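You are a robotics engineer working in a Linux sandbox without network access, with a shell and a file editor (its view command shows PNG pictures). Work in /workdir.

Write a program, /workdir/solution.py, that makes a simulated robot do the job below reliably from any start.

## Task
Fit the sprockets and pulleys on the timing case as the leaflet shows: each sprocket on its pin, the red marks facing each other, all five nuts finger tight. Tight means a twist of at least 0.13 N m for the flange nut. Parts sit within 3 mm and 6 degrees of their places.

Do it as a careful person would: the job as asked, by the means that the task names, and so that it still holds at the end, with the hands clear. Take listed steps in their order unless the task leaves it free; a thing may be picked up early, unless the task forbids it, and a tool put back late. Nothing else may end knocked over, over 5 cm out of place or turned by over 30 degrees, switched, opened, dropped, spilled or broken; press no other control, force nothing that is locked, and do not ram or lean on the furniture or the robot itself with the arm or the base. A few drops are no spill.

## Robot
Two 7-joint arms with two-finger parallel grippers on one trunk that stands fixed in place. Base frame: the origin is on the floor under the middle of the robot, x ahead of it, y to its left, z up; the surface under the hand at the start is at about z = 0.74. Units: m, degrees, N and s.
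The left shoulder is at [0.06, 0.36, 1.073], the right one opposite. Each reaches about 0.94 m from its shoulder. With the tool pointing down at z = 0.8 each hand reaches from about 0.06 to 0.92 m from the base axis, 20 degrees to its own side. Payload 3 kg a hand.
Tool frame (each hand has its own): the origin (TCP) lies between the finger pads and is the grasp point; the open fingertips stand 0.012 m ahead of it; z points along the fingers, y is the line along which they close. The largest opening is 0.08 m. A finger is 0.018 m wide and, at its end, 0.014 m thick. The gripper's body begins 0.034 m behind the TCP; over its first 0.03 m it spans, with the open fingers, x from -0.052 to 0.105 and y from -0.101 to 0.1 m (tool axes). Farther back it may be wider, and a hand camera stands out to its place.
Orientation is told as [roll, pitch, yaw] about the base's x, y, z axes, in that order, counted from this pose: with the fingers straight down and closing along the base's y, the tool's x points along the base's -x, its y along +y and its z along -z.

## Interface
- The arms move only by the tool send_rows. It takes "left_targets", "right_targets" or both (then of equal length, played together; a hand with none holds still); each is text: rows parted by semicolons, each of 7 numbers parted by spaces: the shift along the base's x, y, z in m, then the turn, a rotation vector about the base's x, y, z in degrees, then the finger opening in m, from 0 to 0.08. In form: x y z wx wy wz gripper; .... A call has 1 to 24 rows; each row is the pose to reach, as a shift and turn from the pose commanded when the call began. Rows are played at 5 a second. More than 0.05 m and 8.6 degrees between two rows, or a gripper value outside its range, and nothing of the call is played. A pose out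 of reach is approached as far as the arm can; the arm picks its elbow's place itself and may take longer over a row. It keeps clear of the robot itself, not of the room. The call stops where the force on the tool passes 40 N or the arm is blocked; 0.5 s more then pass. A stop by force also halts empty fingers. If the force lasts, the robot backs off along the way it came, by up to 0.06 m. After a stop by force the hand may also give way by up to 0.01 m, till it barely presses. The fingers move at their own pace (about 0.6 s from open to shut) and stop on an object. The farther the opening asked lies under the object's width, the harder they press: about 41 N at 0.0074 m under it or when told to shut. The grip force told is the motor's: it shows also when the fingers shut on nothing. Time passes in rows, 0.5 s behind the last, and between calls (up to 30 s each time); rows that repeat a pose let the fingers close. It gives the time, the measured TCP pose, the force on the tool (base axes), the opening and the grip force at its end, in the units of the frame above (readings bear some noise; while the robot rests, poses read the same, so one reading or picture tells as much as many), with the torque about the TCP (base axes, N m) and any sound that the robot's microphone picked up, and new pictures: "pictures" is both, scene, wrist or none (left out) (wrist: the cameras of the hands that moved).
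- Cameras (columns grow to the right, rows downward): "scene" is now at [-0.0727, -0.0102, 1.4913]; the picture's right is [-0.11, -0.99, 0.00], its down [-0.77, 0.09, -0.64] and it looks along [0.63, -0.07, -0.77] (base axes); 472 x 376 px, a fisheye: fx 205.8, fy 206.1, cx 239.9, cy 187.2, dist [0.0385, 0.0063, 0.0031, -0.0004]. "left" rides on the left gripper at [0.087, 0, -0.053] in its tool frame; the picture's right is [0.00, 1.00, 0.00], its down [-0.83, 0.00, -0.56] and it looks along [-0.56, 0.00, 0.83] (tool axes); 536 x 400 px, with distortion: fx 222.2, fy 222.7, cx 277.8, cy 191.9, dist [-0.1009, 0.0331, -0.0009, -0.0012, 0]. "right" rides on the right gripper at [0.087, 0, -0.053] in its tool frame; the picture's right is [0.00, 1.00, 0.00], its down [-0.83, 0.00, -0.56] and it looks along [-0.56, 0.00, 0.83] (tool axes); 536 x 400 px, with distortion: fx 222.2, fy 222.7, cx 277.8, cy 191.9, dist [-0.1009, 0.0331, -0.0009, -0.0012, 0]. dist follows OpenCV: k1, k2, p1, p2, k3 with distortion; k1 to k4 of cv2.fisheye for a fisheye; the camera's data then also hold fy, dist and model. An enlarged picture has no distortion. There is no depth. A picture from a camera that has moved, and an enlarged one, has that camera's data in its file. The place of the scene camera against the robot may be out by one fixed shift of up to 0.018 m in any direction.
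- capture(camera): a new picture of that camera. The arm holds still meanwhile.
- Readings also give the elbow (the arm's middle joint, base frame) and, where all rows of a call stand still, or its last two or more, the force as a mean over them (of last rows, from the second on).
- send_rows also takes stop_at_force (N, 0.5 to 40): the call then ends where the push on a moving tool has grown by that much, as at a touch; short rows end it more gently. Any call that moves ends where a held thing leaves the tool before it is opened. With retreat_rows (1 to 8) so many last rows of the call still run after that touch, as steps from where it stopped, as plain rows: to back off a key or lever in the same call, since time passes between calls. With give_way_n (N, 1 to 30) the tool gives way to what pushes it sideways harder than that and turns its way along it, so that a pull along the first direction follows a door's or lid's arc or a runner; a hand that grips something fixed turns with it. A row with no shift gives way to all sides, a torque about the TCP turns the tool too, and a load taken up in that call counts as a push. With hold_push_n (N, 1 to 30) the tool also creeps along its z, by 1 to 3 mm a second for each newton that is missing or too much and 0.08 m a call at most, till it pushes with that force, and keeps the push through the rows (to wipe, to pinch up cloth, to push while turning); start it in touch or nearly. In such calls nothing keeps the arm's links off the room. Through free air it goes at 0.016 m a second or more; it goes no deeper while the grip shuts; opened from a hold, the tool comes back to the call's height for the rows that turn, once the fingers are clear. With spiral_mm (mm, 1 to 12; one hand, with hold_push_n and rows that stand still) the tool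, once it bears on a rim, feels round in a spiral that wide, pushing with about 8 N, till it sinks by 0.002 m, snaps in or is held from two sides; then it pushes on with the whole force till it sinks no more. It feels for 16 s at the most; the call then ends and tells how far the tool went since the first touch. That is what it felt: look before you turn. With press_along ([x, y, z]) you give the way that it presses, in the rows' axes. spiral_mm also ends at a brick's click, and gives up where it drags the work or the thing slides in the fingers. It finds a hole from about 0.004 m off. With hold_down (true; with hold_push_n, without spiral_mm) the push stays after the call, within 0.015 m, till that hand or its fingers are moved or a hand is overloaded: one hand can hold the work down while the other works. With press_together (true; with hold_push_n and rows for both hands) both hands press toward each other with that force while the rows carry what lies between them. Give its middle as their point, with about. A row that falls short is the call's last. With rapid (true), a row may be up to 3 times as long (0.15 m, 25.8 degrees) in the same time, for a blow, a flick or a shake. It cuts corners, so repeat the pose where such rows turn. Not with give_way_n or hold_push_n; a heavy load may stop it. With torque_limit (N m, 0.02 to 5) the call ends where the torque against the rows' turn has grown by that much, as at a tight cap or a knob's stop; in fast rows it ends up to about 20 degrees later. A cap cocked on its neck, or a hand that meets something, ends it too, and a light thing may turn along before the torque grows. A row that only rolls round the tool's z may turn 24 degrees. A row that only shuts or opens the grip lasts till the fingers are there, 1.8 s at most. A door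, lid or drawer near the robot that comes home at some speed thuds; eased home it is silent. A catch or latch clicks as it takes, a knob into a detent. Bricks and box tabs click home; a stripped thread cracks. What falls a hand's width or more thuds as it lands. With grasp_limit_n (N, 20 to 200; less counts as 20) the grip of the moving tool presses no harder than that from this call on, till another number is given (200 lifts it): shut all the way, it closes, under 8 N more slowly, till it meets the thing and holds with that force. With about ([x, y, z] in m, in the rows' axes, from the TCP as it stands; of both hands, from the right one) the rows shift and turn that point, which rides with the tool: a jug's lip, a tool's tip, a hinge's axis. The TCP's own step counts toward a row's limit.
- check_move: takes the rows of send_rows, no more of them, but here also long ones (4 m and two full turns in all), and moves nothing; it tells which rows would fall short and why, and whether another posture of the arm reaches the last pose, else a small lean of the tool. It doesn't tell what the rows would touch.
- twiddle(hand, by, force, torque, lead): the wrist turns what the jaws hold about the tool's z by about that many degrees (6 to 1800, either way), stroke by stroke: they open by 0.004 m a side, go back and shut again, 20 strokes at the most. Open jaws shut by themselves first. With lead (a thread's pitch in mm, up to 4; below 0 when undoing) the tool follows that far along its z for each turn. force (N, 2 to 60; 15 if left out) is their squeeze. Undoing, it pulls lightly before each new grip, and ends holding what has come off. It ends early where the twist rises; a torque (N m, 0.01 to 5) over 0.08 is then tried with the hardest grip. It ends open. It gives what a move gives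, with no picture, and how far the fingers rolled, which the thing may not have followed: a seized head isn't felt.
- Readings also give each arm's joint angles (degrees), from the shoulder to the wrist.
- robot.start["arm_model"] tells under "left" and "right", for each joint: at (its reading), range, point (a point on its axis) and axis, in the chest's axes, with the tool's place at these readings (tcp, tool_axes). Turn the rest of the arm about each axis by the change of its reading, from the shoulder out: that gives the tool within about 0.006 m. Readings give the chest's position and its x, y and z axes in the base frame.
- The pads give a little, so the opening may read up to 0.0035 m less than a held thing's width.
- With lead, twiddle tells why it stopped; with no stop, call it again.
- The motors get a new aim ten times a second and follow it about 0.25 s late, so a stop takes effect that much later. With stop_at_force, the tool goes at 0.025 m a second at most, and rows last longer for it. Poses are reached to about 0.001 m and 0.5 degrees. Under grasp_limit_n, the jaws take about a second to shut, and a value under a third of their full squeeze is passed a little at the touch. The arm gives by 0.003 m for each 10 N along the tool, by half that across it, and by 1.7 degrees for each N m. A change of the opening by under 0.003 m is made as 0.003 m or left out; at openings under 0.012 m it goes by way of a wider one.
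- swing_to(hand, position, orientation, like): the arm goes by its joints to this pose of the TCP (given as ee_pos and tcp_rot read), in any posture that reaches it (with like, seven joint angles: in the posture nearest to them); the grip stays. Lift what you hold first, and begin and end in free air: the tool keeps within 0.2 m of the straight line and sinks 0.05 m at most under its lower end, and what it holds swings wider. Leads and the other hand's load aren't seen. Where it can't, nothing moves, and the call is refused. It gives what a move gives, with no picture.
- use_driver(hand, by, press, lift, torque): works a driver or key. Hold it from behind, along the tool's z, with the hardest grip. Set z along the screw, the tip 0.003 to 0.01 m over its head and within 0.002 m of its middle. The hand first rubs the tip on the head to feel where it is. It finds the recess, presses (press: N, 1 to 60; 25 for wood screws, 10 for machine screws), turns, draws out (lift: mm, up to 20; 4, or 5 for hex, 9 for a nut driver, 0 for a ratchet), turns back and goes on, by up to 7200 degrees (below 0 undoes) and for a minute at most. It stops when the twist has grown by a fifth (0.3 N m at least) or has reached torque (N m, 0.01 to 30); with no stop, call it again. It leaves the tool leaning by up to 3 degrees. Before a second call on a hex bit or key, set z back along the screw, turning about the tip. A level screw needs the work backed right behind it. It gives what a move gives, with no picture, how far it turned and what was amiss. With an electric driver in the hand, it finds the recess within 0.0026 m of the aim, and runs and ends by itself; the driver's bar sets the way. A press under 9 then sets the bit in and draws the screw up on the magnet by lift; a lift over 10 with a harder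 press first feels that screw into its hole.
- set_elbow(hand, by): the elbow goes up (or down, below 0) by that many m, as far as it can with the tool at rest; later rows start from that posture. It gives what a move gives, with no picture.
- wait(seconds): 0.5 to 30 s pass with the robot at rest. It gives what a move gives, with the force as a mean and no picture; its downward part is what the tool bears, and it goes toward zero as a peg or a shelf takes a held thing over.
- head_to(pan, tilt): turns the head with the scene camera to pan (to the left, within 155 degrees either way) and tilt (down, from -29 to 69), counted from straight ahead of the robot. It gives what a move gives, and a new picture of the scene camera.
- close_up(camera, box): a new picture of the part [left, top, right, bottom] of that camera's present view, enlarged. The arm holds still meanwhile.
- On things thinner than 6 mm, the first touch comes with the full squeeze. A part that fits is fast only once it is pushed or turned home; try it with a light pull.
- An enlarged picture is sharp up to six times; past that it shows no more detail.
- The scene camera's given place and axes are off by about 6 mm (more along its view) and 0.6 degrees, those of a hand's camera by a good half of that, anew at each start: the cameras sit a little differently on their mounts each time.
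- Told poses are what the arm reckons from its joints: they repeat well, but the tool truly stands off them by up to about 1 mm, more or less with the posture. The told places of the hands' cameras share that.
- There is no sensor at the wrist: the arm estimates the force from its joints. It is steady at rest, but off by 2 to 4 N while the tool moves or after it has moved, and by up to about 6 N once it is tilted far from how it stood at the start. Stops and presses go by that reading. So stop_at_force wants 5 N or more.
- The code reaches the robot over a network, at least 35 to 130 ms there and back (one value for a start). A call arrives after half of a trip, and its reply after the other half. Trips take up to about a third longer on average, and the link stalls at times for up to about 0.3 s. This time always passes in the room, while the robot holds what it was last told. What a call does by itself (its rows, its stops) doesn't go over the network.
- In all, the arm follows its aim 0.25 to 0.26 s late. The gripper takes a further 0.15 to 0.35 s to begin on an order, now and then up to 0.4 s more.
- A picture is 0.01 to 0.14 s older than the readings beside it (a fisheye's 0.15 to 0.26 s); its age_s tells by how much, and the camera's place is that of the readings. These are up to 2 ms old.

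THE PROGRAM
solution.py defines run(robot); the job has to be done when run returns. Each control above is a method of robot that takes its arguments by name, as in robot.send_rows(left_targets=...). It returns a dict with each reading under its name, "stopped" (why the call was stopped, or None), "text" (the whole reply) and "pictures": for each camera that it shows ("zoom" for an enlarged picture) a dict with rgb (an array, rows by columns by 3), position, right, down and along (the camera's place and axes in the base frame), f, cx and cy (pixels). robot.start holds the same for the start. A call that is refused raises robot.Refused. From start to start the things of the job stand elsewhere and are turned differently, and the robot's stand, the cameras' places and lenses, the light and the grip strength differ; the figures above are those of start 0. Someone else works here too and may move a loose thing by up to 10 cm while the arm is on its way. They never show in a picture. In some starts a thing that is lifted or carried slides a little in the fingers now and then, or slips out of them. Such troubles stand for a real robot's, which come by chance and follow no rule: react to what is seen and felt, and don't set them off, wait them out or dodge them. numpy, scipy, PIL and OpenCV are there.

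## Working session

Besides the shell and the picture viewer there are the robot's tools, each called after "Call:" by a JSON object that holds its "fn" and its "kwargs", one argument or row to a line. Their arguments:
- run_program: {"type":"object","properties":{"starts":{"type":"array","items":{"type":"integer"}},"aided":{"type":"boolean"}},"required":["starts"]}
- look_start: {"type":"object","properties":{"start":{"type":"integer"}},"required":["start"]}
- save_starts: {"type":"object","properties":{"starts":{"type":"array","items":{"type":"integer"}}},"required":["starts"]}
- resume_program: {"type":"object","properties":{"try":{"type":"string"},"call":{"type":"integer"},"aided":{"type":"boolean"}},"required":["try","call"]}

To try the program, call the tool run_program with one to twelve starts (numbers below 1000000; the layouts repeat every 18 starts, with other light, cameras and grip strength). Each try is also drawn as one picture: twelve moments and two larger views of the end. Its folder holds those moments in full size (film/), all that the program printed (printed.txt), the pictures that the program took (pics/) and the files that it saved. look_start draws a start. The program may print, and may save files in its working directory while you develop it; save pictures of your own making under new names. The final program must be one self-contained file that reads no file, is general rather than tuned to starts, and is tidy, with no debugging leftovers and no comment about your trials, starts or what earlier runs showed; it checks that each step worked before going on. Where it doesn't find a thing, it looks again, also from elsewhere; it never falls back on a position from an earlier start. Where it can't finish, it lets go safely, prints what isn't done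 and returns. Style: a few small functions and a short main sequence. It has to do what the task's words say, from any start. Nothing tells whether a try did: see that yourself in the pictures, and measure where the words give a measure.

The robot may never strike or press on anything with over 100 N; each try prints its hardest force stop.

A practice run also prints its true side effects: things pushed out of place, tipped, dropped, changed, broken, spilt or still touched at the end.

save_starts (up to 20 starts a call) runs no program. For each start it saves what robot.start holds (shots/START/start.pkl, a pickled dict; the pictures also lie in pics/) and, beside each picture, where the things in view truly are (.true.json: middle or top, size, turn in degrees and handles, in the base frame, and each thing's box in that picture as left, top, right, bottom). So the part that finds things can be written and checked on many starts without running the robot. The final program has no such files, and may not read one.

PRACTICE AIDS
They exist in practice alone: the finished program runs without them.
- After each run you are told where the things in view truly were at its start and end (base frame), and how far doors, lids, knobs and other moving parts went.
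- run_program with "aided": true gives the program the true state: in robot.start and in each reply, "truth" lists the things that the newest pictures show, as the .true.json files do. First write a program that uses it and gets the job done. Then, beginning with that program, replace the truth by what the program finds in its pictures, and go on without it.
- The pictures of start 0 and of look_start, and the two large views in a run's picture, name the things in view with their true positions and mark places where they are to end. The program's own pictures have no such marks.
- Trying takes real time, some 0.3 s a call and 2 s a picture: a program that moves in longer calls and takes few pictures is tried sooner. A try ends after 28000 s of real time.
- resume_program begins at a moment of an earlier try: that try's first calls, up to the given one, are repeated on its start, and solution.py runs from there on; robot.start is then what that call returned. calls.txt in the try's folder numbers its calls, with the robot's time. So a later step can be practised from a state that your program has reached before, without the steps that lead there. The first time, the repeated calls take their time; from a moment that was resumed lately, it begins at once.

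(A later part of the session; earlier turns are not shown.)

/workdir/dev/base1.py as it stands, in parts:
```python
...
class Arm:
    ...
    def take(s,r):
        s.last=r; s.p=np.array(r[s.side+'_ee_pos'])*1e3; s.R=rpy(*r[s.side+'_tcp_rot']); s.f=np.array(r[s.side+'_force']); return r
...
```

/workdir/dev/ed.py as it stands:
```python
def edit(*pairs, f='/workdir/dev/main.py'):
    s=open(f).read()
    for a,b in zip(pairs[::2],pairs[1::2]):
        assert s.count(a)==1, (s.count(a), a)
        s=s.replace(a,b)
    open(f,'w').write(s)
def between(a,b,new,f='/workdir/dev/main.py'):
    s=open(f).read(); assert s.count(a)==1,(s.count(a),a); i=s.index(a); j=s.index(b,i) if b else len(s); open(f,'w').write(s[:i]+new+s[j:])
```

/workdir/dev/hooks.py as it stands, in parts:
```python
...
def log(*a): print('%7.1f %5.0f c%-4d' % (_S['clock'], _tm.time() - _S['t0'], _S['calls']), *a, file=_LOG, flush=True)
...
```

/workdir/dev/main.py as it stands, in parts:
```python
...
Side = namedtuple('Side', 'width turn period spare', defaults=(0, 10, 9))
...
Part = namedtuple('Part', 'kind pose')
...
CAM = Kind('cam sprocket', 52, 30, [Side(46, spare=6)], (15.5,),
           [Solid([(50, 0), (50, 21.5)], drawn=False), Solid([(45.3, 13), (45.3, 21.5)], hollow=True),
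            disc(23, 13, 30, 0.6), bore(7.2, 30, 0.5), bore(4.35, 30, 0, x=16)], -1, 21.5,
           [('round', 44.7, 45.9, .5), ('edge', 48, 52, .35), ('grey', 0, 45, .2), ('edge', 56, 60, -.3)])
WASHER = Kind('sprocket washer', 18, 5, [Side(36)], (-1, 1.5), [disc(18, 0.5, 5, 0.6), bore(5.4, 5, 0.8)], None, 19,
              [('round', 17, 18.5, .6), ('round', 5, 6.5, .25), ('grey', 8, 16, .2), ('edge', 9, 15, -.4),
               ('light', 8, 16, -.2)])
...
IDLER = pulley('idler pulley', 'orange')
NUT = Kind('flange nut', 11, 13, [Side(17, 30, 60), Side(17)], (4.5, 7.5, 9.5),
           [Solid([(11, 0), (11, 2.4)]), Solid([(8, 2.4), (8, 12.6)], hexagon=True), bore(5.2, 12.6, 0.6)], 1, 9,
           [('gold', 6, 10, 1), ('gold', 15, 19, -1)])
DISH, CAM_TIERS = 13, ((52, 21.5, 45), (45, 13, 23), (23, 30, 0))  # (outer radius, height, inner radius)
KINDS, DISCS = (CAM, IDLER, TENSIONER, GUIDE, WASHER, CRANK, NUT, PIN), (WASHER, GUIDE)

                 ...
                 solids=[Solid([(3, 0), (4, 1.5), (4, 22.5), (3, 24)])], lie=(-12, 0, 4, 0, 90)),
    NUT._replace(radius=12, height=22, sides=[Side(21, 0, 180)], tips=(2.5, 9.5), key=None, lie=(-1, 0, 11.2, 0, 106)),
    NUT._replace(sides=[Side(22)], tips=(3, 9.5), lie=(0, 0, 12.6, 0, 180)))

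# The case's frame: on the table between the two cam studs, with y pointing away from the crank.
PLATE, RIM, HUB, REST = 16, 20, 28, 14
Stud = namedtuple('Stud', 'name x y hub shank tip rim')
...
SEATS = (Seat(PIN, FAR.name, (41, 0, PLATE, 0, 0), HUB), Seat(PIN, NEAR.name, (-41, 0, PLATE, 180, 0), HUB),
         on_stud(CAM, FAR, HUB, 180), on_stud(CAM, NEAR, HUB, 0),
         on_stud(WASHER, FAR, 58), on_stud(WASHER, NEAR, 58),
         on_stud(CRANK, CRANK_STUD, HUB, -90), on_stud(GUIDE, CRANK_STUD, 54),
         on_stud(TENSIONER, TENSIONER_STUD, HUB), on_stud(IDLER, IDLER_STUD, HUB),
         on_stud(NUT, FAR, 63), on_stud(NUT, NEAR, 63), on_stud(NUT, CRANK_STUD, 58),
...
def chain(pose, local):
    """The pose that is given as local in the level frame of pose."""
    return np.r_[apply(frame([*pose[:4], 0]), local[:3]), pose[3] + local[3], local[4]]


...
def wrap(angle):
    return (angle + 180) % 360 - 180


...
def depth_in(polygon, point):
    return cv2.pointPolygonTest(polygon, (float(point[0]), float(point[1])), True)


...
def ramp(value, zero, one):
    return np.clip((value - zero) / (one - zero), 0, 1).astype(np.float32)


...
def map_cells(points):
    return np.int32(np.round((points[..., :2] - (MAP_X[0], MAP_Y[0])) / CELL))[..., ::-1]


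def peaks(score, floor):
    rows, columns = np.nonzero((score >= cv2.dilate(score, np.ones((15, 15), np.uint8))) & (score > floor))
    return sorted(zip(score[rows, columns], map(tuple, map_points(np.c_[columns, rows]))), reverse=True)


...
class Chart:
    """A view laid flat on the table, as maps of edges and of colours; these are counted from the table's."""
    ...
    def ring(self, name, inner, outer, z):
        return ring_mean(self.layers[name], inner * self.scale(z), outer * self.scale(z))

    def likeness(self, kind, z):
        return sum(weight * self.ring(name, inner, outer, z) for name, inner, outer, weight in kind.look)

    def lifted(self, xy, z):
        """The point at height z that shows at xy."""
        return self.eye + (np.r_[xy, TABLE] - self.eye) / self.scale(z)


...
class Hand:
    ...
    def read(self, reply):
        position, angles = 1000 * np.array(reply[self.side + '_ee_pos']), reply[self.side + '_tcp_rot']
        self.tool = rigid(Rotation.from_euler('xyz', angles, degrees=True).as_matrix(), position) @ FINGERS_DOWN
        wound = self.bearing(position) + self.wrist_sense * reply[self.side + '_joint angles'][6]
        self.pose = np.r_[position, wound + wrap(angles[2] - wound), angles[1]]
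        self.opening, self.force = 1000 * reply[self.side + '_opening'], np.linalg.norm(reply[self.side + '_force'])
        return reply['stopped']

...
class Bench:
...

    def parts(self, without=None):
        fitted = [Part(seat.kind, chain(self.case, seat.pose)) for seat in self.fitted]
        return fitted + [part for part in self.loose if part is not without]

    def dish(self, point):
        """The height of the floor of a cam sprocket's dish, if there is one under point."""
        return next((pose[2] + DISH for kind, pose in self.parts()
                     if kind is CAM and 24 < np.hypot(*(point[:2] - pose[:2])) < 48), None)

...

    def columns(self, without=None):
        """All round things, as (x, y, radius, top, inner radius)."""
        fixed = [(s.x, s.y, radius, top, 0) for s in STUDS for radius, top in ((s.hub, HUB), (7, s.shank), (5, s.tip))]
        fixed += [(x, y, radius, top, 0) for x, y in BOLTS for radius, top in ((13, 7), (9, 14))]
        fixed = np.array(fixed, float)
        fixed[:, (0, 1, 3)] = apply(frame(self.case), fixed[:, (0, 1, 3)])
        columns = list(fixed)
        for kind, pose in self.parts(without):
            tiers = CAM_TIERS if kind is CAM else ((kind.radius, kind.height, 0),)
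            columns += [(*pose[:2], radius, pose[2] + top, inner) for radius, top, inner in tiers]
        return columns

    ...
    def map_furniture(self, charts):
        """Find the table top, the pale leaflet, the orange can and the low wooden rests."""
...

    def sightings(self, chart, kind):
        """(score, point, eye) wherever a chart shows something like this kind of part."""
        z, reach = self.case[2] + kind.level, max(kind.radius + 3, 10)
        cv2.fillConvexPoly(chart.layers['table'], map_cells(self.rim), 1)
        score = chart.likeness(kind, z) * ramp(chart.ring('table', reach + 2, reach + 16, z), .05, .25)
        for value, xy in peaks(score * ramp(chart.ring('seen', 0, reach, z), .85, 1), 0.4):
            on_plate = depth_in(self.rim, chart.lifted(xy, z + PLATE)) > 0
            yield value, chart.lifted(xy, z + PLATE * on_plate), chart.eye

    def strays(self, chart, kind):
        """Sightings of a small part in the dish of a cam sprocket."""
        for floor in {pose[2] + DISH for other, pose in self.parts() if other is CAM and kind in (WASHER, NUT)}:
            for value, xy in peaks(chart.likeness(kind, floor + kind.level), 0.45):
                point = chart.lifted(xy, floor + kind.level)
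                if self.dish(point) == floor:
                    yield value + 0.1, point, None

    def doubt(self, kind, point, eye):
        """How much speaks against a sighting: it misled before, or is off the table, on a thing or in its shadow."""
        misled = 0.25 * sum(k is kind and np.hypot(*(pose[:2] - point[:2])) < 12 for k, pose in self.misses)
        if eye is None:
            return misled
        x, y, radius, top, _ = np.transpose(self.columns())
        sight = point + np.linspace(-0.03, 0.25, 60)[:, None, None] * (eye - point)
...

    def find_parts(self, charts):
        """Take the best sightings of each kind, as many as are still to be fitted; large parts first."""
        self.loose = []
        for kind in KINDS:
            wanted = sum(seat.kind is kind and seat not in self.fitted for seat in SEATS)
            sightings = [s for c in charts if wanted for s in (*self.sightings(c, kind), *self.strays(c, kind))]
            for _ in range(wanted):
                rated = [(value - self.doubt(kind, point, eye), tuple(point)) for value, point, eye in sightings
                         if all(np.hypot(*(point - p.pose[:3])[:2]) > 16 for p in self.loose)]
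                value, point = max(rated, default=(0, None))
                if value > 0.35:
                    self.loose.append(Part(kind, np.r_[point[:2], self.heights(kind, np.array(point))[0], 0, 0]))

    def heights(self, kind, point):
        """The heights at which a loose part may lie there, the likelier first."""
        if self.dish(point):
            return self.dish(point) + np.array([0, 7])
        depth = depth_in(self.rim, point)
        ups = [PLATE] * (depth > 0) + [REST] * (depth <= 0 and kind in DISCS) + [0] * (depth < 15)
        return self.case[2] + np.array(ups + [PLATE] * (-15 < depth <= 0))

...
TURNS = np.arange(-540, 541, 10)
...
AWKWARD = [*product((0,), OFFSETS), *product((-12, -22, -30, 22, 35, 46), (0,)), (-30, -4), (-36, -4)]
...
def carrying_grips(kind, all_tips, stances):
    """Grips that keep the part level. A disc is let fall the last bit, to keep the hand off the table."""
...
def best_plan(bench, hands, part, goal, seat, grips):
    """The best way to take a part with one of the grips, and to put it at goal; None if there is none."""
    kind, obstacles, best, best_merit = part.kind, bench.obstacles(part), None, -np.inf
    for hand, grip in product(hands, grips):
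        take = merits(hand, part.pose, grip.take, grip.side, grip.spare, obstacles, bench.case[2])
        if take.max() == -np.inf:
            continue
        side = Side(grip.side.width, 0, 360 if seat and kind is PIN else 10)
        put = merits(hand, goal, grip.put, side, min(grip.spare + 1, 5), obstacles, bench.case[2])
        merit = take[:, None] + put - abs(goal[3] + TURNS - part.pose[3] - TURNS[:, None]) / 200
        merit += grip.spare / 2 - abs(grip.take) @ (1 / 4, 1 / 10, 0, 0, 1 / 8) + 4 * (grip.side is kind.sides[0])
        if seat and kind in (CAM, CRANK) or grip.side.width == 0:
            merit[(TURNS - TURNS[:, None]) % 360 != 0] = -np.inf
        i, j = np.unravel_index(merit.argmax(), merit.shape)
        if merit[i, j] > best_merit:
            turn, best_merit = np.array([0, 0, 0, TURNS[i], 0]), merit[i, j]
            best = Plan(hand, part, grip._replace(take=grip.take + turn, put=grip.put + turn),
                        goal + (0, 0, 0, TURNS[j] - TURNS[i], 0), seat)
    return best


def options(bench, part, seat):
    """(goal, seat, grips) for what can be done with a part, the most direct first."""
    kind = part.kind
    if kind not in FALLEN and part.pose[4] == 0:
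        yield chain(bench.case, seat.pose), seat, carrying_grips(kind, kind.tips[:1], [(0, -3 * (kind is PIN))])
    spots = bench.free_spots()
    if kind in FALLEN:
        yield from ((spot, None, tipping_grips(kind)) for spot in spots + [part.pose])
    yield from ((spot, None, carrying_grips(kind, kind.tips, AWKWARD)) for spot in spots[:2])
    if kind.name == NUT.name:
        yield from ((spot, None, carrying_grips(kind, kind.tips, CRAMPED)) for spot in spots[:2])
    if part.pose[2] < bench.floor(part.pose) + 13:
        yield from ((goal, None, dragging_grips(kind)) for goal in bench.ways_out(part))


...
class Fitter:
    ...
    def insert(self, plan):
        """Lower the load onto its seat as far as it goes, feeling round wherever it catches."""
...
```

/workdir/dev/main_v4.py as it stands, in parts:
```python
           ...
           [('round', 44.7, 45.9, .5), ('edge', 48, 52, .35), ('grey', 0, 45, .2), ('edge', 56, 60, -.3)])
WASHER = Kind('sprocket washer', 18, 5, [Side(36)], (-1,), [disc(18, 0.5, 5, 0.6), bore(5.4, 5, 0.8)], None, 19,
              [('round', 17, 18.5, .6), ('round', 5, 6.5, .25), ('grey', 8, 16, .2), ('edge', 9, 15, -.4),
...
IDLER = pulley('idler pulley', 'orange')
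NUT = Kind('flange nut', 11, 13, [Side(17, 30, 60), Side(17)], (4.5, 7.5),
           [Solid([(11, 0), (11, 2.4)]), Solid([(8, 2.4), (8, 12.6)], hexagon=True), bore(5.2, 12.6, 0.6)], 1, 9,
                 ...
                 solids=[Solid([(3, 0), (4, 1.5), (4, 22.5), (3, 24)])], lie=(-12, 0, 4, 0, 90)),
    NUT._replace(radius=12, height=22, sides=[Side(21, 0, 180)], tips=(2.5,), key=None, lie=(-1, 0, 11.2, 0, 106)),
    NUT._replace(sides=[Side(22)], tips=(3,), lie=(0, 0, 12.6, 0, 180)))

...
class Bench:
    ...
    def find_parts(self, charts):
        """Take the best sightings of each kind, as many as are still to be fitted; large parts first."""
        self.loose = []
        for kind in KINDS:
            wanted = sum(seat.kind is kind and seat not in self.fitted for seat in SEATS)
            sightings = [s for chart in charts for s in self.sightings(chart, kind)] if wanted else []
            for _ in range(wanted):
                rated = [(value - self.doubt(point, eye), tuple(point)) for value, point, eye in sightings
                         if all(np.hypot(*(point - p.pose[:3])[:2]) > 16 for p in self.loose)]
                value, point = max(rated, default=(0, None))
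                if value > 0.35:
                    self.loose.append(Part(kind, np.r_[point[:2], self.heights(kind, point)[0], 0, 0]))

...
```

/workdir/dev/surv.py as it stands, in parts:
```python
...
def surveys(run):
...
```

```bash
cd /workdir; python3 dev/story.py 027 24 420 | grep -v "seen v[0-9]* " | cut -c1-230 | grep -v "lie 0 .*True"| head -90
```

```text
c426 FIND (684,54) (605,-448) (705,-278) (539,-84) (407,1)
c432   seen v100,v101 lie106 [691, 59, 788, 194, 35] 0.58
c437   seen v102,v103 lie106 [691, 58, 787, 197, 36] 0.63
c437 far cam lie 106 [690 58 787 197 36] left (21, 9) take [2 0 24 -180 22]  [450 140 739 150 0] False
c443 truth nut [683 55 791] -109 tilt 99
c443 TROUBLE in attempt the fingers did not get hold of it
c464 FIND (689,53) (706,-277) (540,-84) (605,-450) (408,1)
c468   seen v112,v113 lie106 [686, 54, 782, 158, -7] 0.64
c474   seen v114,v115 lie106 [687, 55, 782, 154, -8] 0.53
c474 far cam lie 106 [687 54 780 151 0] right (0, 0) take [-6 0 34 -120 0]  [694 30 780 151 0] False
c480 truth nut [685 47 791] -57 tilt 103
c485   seen v116,v117 lie106 [691, 52, 780, 204, 0] 0.57
c490   seen v118,v119 lie106 [689, 49, 781, 205, 0] 0.60
c490 far cam lie 106 [688 49 781 205 0] left (21, 9) take [2 0 24 -180 22]  [450 140 739 150 0] False
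c497 truth nut [686 50 791] -42 tilt 103
c497 TROUBLE in attempt the left hand was stopped: stopped in row 3 (left h
c518 FIND (607,-448) (703,-279) (538,-85) (408,-2) (687,47)
c525   seen v128,v129 lie106 [690, 51, 778, 215, -8] 0.45
c525   seen v129,v130 lie106 [690, 53, 781, 218, 0] 0.50
c531   seen v131,v132 lie106 [691, 55, 780, 220, 0] 0.50
c531 far cam lie 106 [690 55 780 219 0] right (0, 0) take [-6 0 34 -180 0]  [706 35 780 219 0] False
c539 truth nut [691 41 791] 33 tilt 103
c544   seen v133,v134 lie106 [697, 45, 780, 208, 0] 0.58
c544 far cam lie 106 [696 44 780 208 0] right (0, 0) take [-6 0 34 -180 0]  [684 66 780 208 0] False
c551 truth nut [684 49 791] -46 tilt 103
c557   seen v135,v136 lie106 [687, 53, 781, 217, 0] 0.56
c563   seen v137,v138 lie106 [688, 53, 782, 216, -3] 0.68
c563 far cam lie 106 [688 52 781 215 -2] right (21, 9) take [-6 0 21 -180 0]  [450 140 739 220 0] False
c575 truth nut [447 136 750] -42 tilt 103
c586 truth nut [542 -88 747] -133 tilt 0
c604   seen v143,v144 lie106 [451, 141, 739, 219, 0] 0.55
c604 near cam lie 106 [451 140 739 218 0] right (21, 7) take [-2 0 17 -180 -31]  [470 -140 739 300 0] False
c614 truth nut [465 -132 746] -4 tilt 0
c620   seen v145,v146 lie0 [408, -1, 740, 52, 0] 0.61
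c629 DROP flange nut [696 35 848 -27 -2]
c630 truth nut [698 35 792] 48 tilt 27
c659 FIND (697,33) (605,-448) (463,-129) (705,-277)
c663   seen v159,v160 lie0 [697, 34, 787, 62, 28] 0.60
c668   seen v161,v162 lie0 [696, 32, 787, 61, 26] 0.60
c668 near cam lie 0 [696 32 787 61 25] left (17, 9) take [6 0 21 -180 0]  [410 0 739 130 0] False
c681 truth nut [409 2 746] 104 tilt 0
c693 truth nut [409 1 747] 105 tilt 0
c712 truth nut [707 -281 747] 106 tilt 0
c715 DROP flange nut [739 34 846 30 -9]
c716 truth nut [742 38 792] 93 tilt 33
c745 FIND (743,39) (747,76) (606,-450)
c750   seen v180,v181 lie0 [744, 36, 788, 135, 32] 0.58
c750 crank lie 0 [744 35 788 135 32] left (17, 9) take [4 0 21 -180 0]  [430 60 739 140 0] False
c762 truth nut [429 60 746] 110 tilt 0
c771   seen v182,v183 lie180 [754, 61, 787, 0, 33] 0.46
c771   seen v183,v184 lie180 [769, 81, 798, 0, 32] 0.63
c778   seen v185,v186 lie0 [754, 65, 768, 106, 17] 0.39
c778   seen v186,v187 lie106 [753, 75, 734, 55, 49] 0.44
c778 TROUBLE in attempt it is not where it was seen
c799 FIND (732,86) (607,-447) (630,60)
c807   seen v196,v197 lie106 [642, 60, 780, 89, 10] 0.38
c807   seen v197,v198 lie0 [614, 72, 803, 42, -33] 0.39
c807 TROUBLE in attempt it is not where it was seen
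c829 FIND (626,80) (605,-448) (463,-129)
c838 truth nut [465 -131 747] -4 tilt 0
c860   seen v210,v211 lie106 [616, 67, 780, -3, 13] 0.37
c860   seen v211,v212 lie106 [614, 69, 780, 28, 18] 0.35
c860 TROUBLE in attempt it is not where it was seen
c881 FIND (746,75) (745,52)
c888   seen v221,v222 lie106 [731, 61, 779, 28, 10] 0.36
c888   seen v222,v223 lie106 [739, 58, 770, 7, 10] 0.44
c888 TROUBLE in attempt it is not where it was seen
c909 FIND (732,86) (607,-447)
c917   seen v232,v233 lie106 [723, 60, 780, 3, 33] 0.36
c917   seen v233,v234 lie0 [718, 74, 803, 87, -10] 0.48
c917 TROUBLE in attempt it is not where it was seen
c938 FIND (604,-447) (626,81)
c946   seen v243,v244 lie106 [629, 76, 779, 31, 13] 0.36
c946   seen v244,v245 lie0 [628, 85, 775, 139, -43] 0.31
c946 TROUBLE in attempt it is not where it was seen
c967 FIND (745,75) (606,-450)
c974   seen v254,v255 lie106 [734, 91, 786, 58, 7] 0.37
c974   seen v255,v256 lie106 [722, 67, 790, 28, 15] 0.45
c974 TROUBLE in attempt it is not where it was seen
c978 SKIPPED flange nut
c985   seen v257,v258 lie106 [734, 90, 783, 56, 8] 0.39
c985   seen v258,v259 lie106 [722, 65, 790, 31, 19] 0.44
c985 TROUBLE in attempt it is not where it was seen
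c1006 FIND (607,-447) (633,32)
c1015   seen v268,v269 lie106 [621, 48, 773, 325, 17] 0.42
c1015   seen v269,v270 lie106 [640, 37, 803, 335, 21] 0.36
c1015 TROUBLE in attempt it is not where it was seen
c1036 FIND (605,-448) (429,58)
c1042 truth nut [429 61 747] 110 tilt 0
c1044 !! send r 8 [706 78 865] [-0.2, 6.8, 31] F [-1.1, 0.1, 0] T -0  ... g16 ['right hand out of reach, approached as far as the arm can: row 8 (row 8: the arm is stretched; short by 0 m and 2 degrees)']
```

```bash
cd /workdir; python3 dev/story.py 027 28 400 | grep -v "seen v[0-9]* " | cut -c1-230 | grep -v "lie 0 .*True"| head -70;  python3 dev/story.py 027 19 0 | grep '!!' | cut -c1-230
```

```text
c405 truth nut [530 -26 747] -168 tilt 0
c408 DROP flange nut [574 188 848 -18 -4]
c409 truth nut [578 188 792] 116 tilt 35
c438 FIND (579,185) (733,-143) (453,-233) (409,1) (609,-200)
c443   seen v106,v107 lie0 [576, 190, 790, 134, -34] 0.62
c443 far cam lie 0 [576 190 789 133 -33] left (17, 9) take [-4 0 21 -180 0]  [490 -100 740 130 0] False
c453 truth nut [491 -100 746] 100 tilt 0
c457 far cam lie 0 [740 -144 740 21 0] right (17, 9) take [0 0 16 -30 0]  [430 160 740 80 0] False
c467 truth nut [430 160 746] 80 tilt 0
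c475 truth nut [430 159 747] 80 tilt 0
c495 truth nut [411 0 747] -10 tilt 0
c498 DROP flange nut [675 160 865 -18 -8]
c499 truth nut [684 161 791] 126 tilt 101
c528 FIND (685,157) (732,142) (610,-203) (490,-100)
c533   seen v125,v126 lie106 [682, 162, 783, 333, -9] 0.70
c533 near cam lie 106 [681 162 783 332 -8] left (21, 9) take [2 0 24 -360 22]  [410 0 740 320 0] False
c543 truth nut [411 -1 750] 143 tilt 103
c552   seen v127,v128 lie106 [741, 138, 797, -2, -31] 0.35
c552   seen v128,v129 lie180 [712, 147, 798, 49, 21] 0.41
c552 TROUBLE in attempt it is not where it was seen
c573 FIND (409,-1) (489,-99) (607,-200) (452,-233)
c577   seen v138,v139 lie106 [408, 1, 742, 323, -6] 0.65
c577 near cam lie 106 [408 0 741 322 -6] left (21, 7) take [5 0 17 -360 45]  [430 160 740 280 0] False
c587 truth nut [428 163 746] -84 tilt 0
c596 truth nut [428 163 747] -84 tilt 0
c614 truth nut [612 -202 747] 81 tilt 0
c616 !! send r 10 [722 84 865] [0.3, 2.2, 39] F [0.9, 0.3, 0] T -0 g ... g16 ['right hand out of reach, approached as far as the arm can: row 9 (row 9: the arm is stretched; short by 0 m and 1 degrees)']
c617 !! send r 2 [722 85 865] [0.2, 2.1, 39] F [0.8, 0.6, -0] T -0 g ... g16 ['right hand out of reach, approached as far as the arm can: row 1 (row 1: the arm is stretched; short by 0 m and 1 degrees)']
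c618 !! send r 2 [722 85 865] [0.2, 2.1, 39] F [1.4, 0.6, 0] T -0 g1 ... g16 ['right hand out of reach, approached as far as the arm can: row 1 (row 1: the arm is stretched; short by 0 m and 2 degrees)']
c618 TROUBLE in attempt the right hand does not reach
c623 truth nut [409 0 746] 75 tilt 0
c651 FIND (621,182) (491,-99) (744,182)
c662 truth nut [491 -101 747] 101 tilt 0
c685   seen v159,v160 lie106 [613, 171, 784, 37, 22] 0.42
c685   seen v160,v161 lie106 [623, 200, 774, 60, -3] 0.32
c685 TROUBLE in attempt it is not where it was seen
c707 FIND (628,144) (628,167)
c714   seen v170,v171 lie106 [606, 156, 794, 326, -1] 0.38
c714   seen v171,v172 lie180 [626, 151, 789, 144, 20] 0.37
c714 TROUBLE in attempt it is not where it was seen
c736 FIND (406,1) (452,-233)
c746 truth nut [409 -1 747] 76 tilt 0
c748 !! send r 10 [669 128 864] [0.2, 6.6, 39] F [-0.4, 1.6, -0] T 0 ... g16 ['right hand out of reach, approached as far as the arm can: row 8 (row 8: the arm is stretched; short by 0 m and 1 degrees)']
c749 !! send r 3 [670 128 864] [0.2, 6.5, 39] F [0.6, 2.3, 0] T 0 g1 ... g16 ['right hand out of reach, approached as far as the arm can: row 1 (row 1: the arm is stretched; short by 0 m and 1 degrees)']
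c750 !! send r 3 [670 128 864] [0.2, 6.5, 39] F [1.2, 1.4, 0] T -0 g ... g16 ['right hand out of reach, approached as far as the arm can: row 1 (row 1: the arm is stretched; short by 0 m and 1 degrees)']
c750 TROUBLE in attempt the right hand does not reach
c755 truth nut [470 -41 746] 68 tilt 0
c783 FIND (742,182) (466,-38)
c809   seen v197,v198 lie106 [734, 208, 788, 64, -2] 0.29
c809   seen v198,v199 lie0 [724, 164, 801, -18, -8] 0.41
c809 TROUBLE in attempt it is not where it was seen
c830 FIND (452,-234)
c837 truth nut [453 -234 747] 127 tilt 0
c840 !! send r 1 [632 166 858] [0.1, 7.9, 42] F [0.9, 0.7, 0] T -0 g ... g16 ['right hand out of reach, approached as far as the arm can: row 1 (row 1: the arm is stretched; short by 0 m and 0 degrees)']
c841 DROP flange nut [633 165 851 42 7]
c842 truth nut [635 164 791] 79 tilt 103
c872 FIND (634,161)
c876   seen v221,v222 lie106 [630, 164, 782, -7, 0] 0.63
c876 idler lie 106 [629 163 782 -6 0] left (21, 9) take [6 0 21 0 0]  [470 -40 740 -50 0] False
c887 truth nut [474 -42 750] 33 tilt 103
c894   seen v223,v224 lie106 [471, -38, 739, 311, -2] 0.61
c894 idler lie 106 [471 -37 740 312 0] right (21, 7) take [-2 0 17 -180 -31]  [390 60 740 240 0] False
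c906 truth nut [394 68 746] 3 tilt 0
c267 !! send l 5 [389 120 752] [0.0, -0.2, -29] F [-0.2, -0.2, 0] T  ... ce': 10} STOP stopped in row 5 (left hand): the force on the tool passed its limit at 40 N (the readings are from after the stop) 
c273 !! send l 6 [552 62 810] [0.1, 0.1, -29] F [-0.6, 1.6, -0] T -0 ... ce': 14} STOP stopped in row 6 (left hand): the force on the tool passed its limit at 40 N (the readings are from after the stop) 
```

```bash
cd /workdir; f() { sed 's/^ *//; s/  */ /g; s/ tall \[.*//; s/{.hand.*lead.: 1.5}//' | cut -c1-${1:-220}; }; awk '/c26[3-9] |c27[0-5] /' runs/027_start19/log.txt | grep -v "align\|seen\|LOCATE" | f 175; grep -h -B2 "40 N" runs/027_start28/log.txt | f 175
```

```text
504.2 609 c263 send l 8 [389.9 119.8 865.2] [-0.1, 0.2, -29.8] F [0.1, 0.6, 0.0] T -0.13 g40.8 
504.2 610 c264 CHOOSE sprocket washer->near cam lie 0 [389.08 120.1 740.92 -0.02 0. ] left (36, 9) take [ 0. 0. 11. -30. 0.] put [ 0. 16. 0.] goal [552.47 63.26 798.22 0.02 0.
505.7 611 c265 send l 1 [388.7 119.9 865.2] [0.1, -0.2, -29.9] F [0.0, 0.8, 0.1] T -0.1 g44.7 
507.5 612 c266 send l 6 [388.7 120.1 763.5] [0.1, -0.2, -29.9] F [-0.9, 1.0, 0.6] T 0.05 g44.7 
509.0 614 c267 send l 5 [389.2 120.3 752.4] [0.0, -0.2, -29.9] F [-0.2, -0.2, 0.8] T 0.11 g44.7 {'stop_at_force': 10} STOP stopped in row 5 (left hand): the force on the tool 
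510.9 615 c268 send l 2 [389.2 120.2 752.4] [0.0, -0.2, -29.9] F [-0.4, -0.2, 0.8] T 0.08 g34.3 
510.9 615 c268 truth sprocket washer [390. 120. 743.] -108.0 tilt 0
512.8 618 c269 send l 6 [389.3 120.4 865. ] [0.0, -0.2, -29.9] F [-0.8, -0.4, -1.5] T -0.14 g34.3 
512.8 618 c269 truth sprocket washer [390. 120. 855.] -108.0 tilt 0
514.9 620 c270 send l 7 [551.8 63.1 865.1] [0.0, -0.2, -29.9] F [-0.9, 0.8, -1.5] T -0.06 g34.3 
514.9 620 c270 truth sprocket washer [552. 63. 855.] -108.0 tilt 0
516.5 623 c272 send l 4 [552. 62.5 829.3] [0.1, 0.0, -29.9] F [0.0, 1.2, 0.6] T 0.18 g34.3 
516.5 623 c272 truth sprocket washer [553. 62. 819.] -108.0 tilt 0
518.3 626 c273 send l 6 [552.8 62.9 810.5] [0.1, 0.1, -29.9] F [-0.6, 1.6, -0.6] T -0.02 g34.3 {'stop_at_force': 14} STOP stopped in row 6 (left hand): the force on the tool p
518.3 626 c273 truth sprocket washer [554. 63. 801.] -108.0 tilt 0
519.3 627 c274 send l 2 [552.8 62.8 810.6] [0.1, 0.1, -29.9] F [-0.4, 1.4, -0.6] T -0.03 g34.3 
519.3 627 c274 truth sprocket washer [554. 62. 801.] -108.0 tilt 0
520.5 629 c275 send l 2 [552.8 62.8 810.6] [0.1, 0.1, -29.9] F [-0.4, 1.3, -0.3] T -0.01 g41.1 
520.5 629 c275 truth sprocket washer [553. 63. 800.] -108.0 tilt 0
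342.1 415 c179 send l 1 [429.9 160.3 864.9] [0.0, 0.2, -29.9] F [-0.5, -0.6, -0.1] T 0.12 g44.5 
343.8 416 c180 send l 6 [429.4 160. 763.3] [0.0, 0.2, -29.9] F [-1.4, -0.2, 2.4] T 0.1 g44.5 
345.4 418 c181 send l 5 [429.6 160.3 752.8] [0.0, 0.2, -29.9] F [-0.7, -0.4, 2.2] T 0.06 g44.5 {'stop_at_force': 10} STOP stopped in row 5 (left hand): the force on the tool p
--
512.6 637 c262 truth sprocket washer [414. 172. 742.] -52.0 tilt 0
514.2 638 c263 send l 5 [411.5 116.3 752.8] [0.0, -0.1, -30.4] F [-0.9, 0.7, 3.9] T 0.08 g45.1 {'stop_at_force': 10} 
515.0 639 c264 send l 2 [411.1 116.3 753.1] [-0.1, -0.1, -30.2] F [-1.6, -0.2, 1.5] T 0.14 g37.8 STOP stopped in row 1 (left hand): the force on the tool passed its limit at 4
```

```bash
cd /workdir/dev; cat > /tmp/e.py <<'EOF'
import sys; sys.path.insert(0,'/workdir/dev')
from ed import *
between('''    def parts(self, without=None):''','''    def columns(self''','''    def in_dish(self, point):
        """Whether point is over the dish of a fitted cam sprocket."""
        return any(24 < np.hypot(*(point[:2] - chain(self.case, seat.pose)[:2])) < 48
                   for seat in self.fitted if seat.kind is CAM)

    def floor(self, point):
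        return self.case[2] + (DISH if self.in_dish(point) else PLATE * (depth_in(self.rim, point) > 0))

''')
edit('''        for kind, pose in self.parts(without):
            tiers = CAM_TIERS if kind is CAM else ((kind.radius, kind.height, 0),)
''','''        fitted = [Part(seat.kind, chain(self.case, seat.pose)) for seat in self.fitted]
        for kind, pose in fitted + [part for part in self.loose if part is not without]:
            tiers = ((52, 21.5, 45), (45, 13, 23), (23, 30, 0)) if kind is CAM else ((kind.radius, kind.height, 0),)
''',
'''DISH, CAM_TIERS = 13, ((52, 21.5, 45), (45, 13, 23), (23, 30, 0))  # (outer radius, height, inner radius)
''','',
'''PLATE, RIM, HUB, REST = 16, 20, 28, 14''','''PLATE, RIM, HUB, DISH, REST = 16, 20, 28, 41, 14''',
'''[Side(36)], (-1, 1.5),''','''[Side(36)], (-1,),''',
'''Side(17)], (4.5, 7.5, 9.5),''','''Side(17)], (4.5, 7.5),''',
'''tips=(2.5, 9.5),''','''tips=(2.5,),''',
'''tips=(3, 9.5),''','''tips=(3,),''',
'''        if self.dish(point):
            return self.dish(point) + np.array([0, 7])
''','''        if self.in_dish(point):
            return self.case[2] + np.array([DISH, DISH + 7])
''',
'''    if kind.name == NUT.name:
''','''    if bench.in_dish(part.pose):
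        yield from ((spot, None, carrying_grips(kind, [min(9.5, kind.height - 3.5)], AWKWARD)) for spot in spots[:2])
    if kind.name == NUT.name:
''',
'''            merit[(TURNS - TURNS[:, None]) % 360 != 0] = -np.inf
''','''            merit[(TURNS - TURNS[:, None]) % 360 != 0] = -np.inf
        elif kind in FALLEN and grip.take[4] == grip.put[4]:  # lay it so that it is easy to tip up
            merit -= abs(wrap(TURNS - TURNS[:, None] - 180)) / 30
''')
between('''    def sightings(self, chart, kind):''','''    def find_parts(self''','''    def sightings(self, chart, kind):
        """(score, point, eye) wherever a chart shows something like this kind of part."""
        z, reach = self.case[2] + kind.level, max(kind.radius + 3, 10)
        cv2.fillConvexPoly(chart.layers['table'], map_cells(self.rim), 1)
        score = chart.likeness(kind, z) * ramp(chart.ring('table', reach + 2, reach + 16, z), .05, .25)
        for value, xy in peaks(score * ramp(chart.ring('seen', 0, reach, z), .85, 1), 0.4):
            on_plate = depth_in(self.rim, chart.lifted(xy, z + PLATE)) > 0
            yield value, chart.lifted(xy, z + PLATE * on_plate), chart.eye
        for value, xy in peaks(chart.likeness(kind, z + DISH), 0.45) if kind in (WASHER, NUT) else ():
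            if self.in_dish(chart.lifted(xy, z + DISH)):
                yield value + 0.1, chart.lifted(xy, z + DISH), chart.eye

    def doubt(self, kind, point, eye):
        """How much speaks against a sighting: it is off the table, on a known thing or in its shadow, or it misled."""
        x, y, radius, top, _ = np.transpose(self.columns())
        start = 0.04 if point[2] > self.case[2] + DISH else -0.03
        sight = point + np.linspace(start, 0.25, 60)[:, None, None] * (eye - point)
        gap = (np.hypot(sight[..., 0] - x, sight[..., 1] - y) - radius)[sight[..., 2] < top].min(initial=99)
        barred = gap < 1 or depth_in(self.top, point) < 8 or any(depth_in(p, point) > -3 for p in self.tall)
        misses = sum(k is kind and np.hypot(*(pose[:2] - point[:2])) < 12 for k, pose in self.misses)
        return 9 if barred else 0.45 * ramp(gap, 12, 6) + 0.25 * misses

''')
edit('''sightings = [s for c in charts if wanted for s in (*self.sightings(c, kind), *self.strays(c, kind))]''','''sightings = [s for chart in charts for s in self.sightings(chart, kind)] if wanted else []''')
EOF
python3 /tmp/e.py; cat > fp.py <<'EOF'
# offline find_parts on logged surveys, against the logged truth of nuts
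import sys,re; from surv import *
for run in sys.argv[1:]:
    L=open('/workdir/runs/%s/log.txt'%run).read().split('\n'); fitted=[]; F=[]
    for l in L:
        m=re.search(r'IS_HOME (\w+)',l)
        if 'ATTEMPT' in l: last=l.split('ATTEMPT ')[1]
        if m and (m[1]=='True' or 'nut' in last): fitted+=[s for s in SEATS if '%s->%s'%(s.kind.name,s.where)==last and s not in fitted]
        if 'FIND_PARTS' in l: F.append((l.split()[2],list(fitted)))
    for (B,G),(c,f) in zip(surveys(run),F):
        if len(f)<10: continue
        B.fitted=f; C=[Chart(v) for v in G]; B.map_furniture(C); B.find_parts(C)
        S=[(v-B.doubt(NUT,p,e),p) for ch in C for v,p,e in B.sightings(ch,NUT)]
        print(run,c,len(f),' '.join('(%.0f,%.0f)'%tuple(p.pose[:2]) for p in B.loose),'| dish',' '.join('%.2f(%.0f,%.0f)'%(v,*p[:2]) for v,p in S if v>0.2 and p[2]>780),flush=True)
EOF
(python3 fp.py 027_start19 027_start28 > /tmp/o1.txt &  python3 fp.py 027_start20 027_start24 > /tmp/o2.txt; wait); cat /tmp/o1.txt /tmp/o2.txt | sed 's/027_start//'
```

```text
19 c393 10 (460,-77) (770,-299) (716,-562) (649,-262) (521,54) | dish 0.62(521,54)
19 c491 11 (699,54) (770,-298) (716,-561) (652,-261) | dish 0.73(698,55) 0.97(699,54)
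19 c576 12 (715,-563) (769,-300) (649,-262) | dish 
19 c630 12 (713,-562) (649,-261) (695,79) | dish 0.57(695,79)
19 c725 13 (717,-561) (527,86) | dish 0.56(527,86)
19 c761 13 (715,-562) (530,81) | dish 0.69(529,87) 0.70(527,86) 0.86(530,81)
19 c796 13 (716,-562) | dish 
19 c832 13 (717,-561) | dish 
19 c874 13 (715,-563) (530,81) | dish 0.56(522,87) 0.73(529,87) 0.67(526,86) 0.88(530,81)
19 c949 13 (716,-562) (642,86) | dish 0.67(638,88) 0.77(641,88) 0.81(642,86) 0.71(645,88)
28 c438 10 (579,185) (733,-143) (453,-233) (409,1) (609,-200) | dish 0.94(579,189) 0.98(579,185) 0.89(579,190)
28 c528 11 (685,157) (610,-203) (490,-100) (452,-239) | dish 0.95(685,158) 1.06(685,157)
28 c573 11 (409,-1) (489,-99) (607,-200) (452,-233) | dish 
28 c651 12 (491,-99) (409,-0) (453,-233) | dish 
28 c707 13 (452,-234) (405,1) | dish 
28 c736 13 (406,1) (452,-233) | dish 
28 c783 13 (466,-38) (453,-233) | dish 
28 c830 14 (452,-234) | dish 
28 c872 14 (634,161) | dish 0.80(634,161) 0.57(636,162)
20 c417 10 (394,-38) (836,-215) (439,-422) (535,-466) (580,132) | dish 0.38(580,132)
20 c519 11 (547,81) (534,-464) (438,-418) (835,-218) | dish 0.98(544,81) 1.02(547,81) 0.93(543,80) 0.70(545,81)
20 c634 11 (440,-417) (836,-217) (535,-462) (473,-201) | dish 
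20 c662 11 (836,-215) (439,-422) (533,-466) (472,-201) | dish 
20 c691 11 (835,-217) (534,-462) (471,-201) (440,-418) | dish 
20 c807 12 (836,-209) (440,-417) (534,-461) | dish 
20 c834 12 (843,-197) (533,-466) (439,-422) | dish 
20 c864 12 (534,-462) (438,-418) | dish 
20 c894 12 (837,-187) (440,-417) (535,-462) | dish 
20 c956 12 (569,83) (533,-466) (439,-422) | dish 0.98(569,83)
20 c1035 12 (681,76) (533,-464) (437,-418) | dish 0.88(678,79) 0.56(671,76) 1.03(681,76)
20 c1069 12 (676,81) (440,-416) (535,-461) | dish 1.03(676,81) 0.92(675,79) 0.93(680,79) 0.69(677,77)
20 c1154 13 (535,141) (535,-466) | dish 0.90(535,141) 0.86(541,142)
24 c426 10 (684,54) (605,-448) (705,-278) (539,-84) (407,1) | dish 0.89(686,57) 0.91(686,58) 0.90(687,55) 0.96(684,54) 0.62(688,60)
24 c464 10 (689,53) (706,-277) (540,-84) (605,-450) (408,1) | dish 0.88(688,56) 0.67(686,56) 1.05(689,53)
24 c518 10 (607,-448) (703,-279) (538,-85) (408,-2) (687,47) | dish 0.66(687,47) 0.55(688,52)
24 c659 11 (697,33) (605,-448) (463,-129) (705,-277) | dish 0.91(699,35) 1.06(697,33) 0.91(701,37) 1.01(699,37)
24 c745 12 (743,39) (606,-450) (464,-130) | dish 0.91(745,38) 1.01(743,39) 0.87(744,36)
24 c799 12 (607,-447) (463,-130) (428,58) | dish 
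24 c829 12 (605,-448) (463,-129) (429,58) | dish 
24 c881 13 (606,-450) (429,62) | dish 
24 c909 13 (607,-447) (429,59) | dish 
24 c938 13 (604,-447) (428,58) | dish 
24 c967 13 (606,-450) (427,62) | dish 
24 c1006 13 (607,-447) (428,58) | dish 
24 c1036 13 (605,-448) (429,58) | dish 
24 c1079 13 (605,-450) (410,2) | dish 
```

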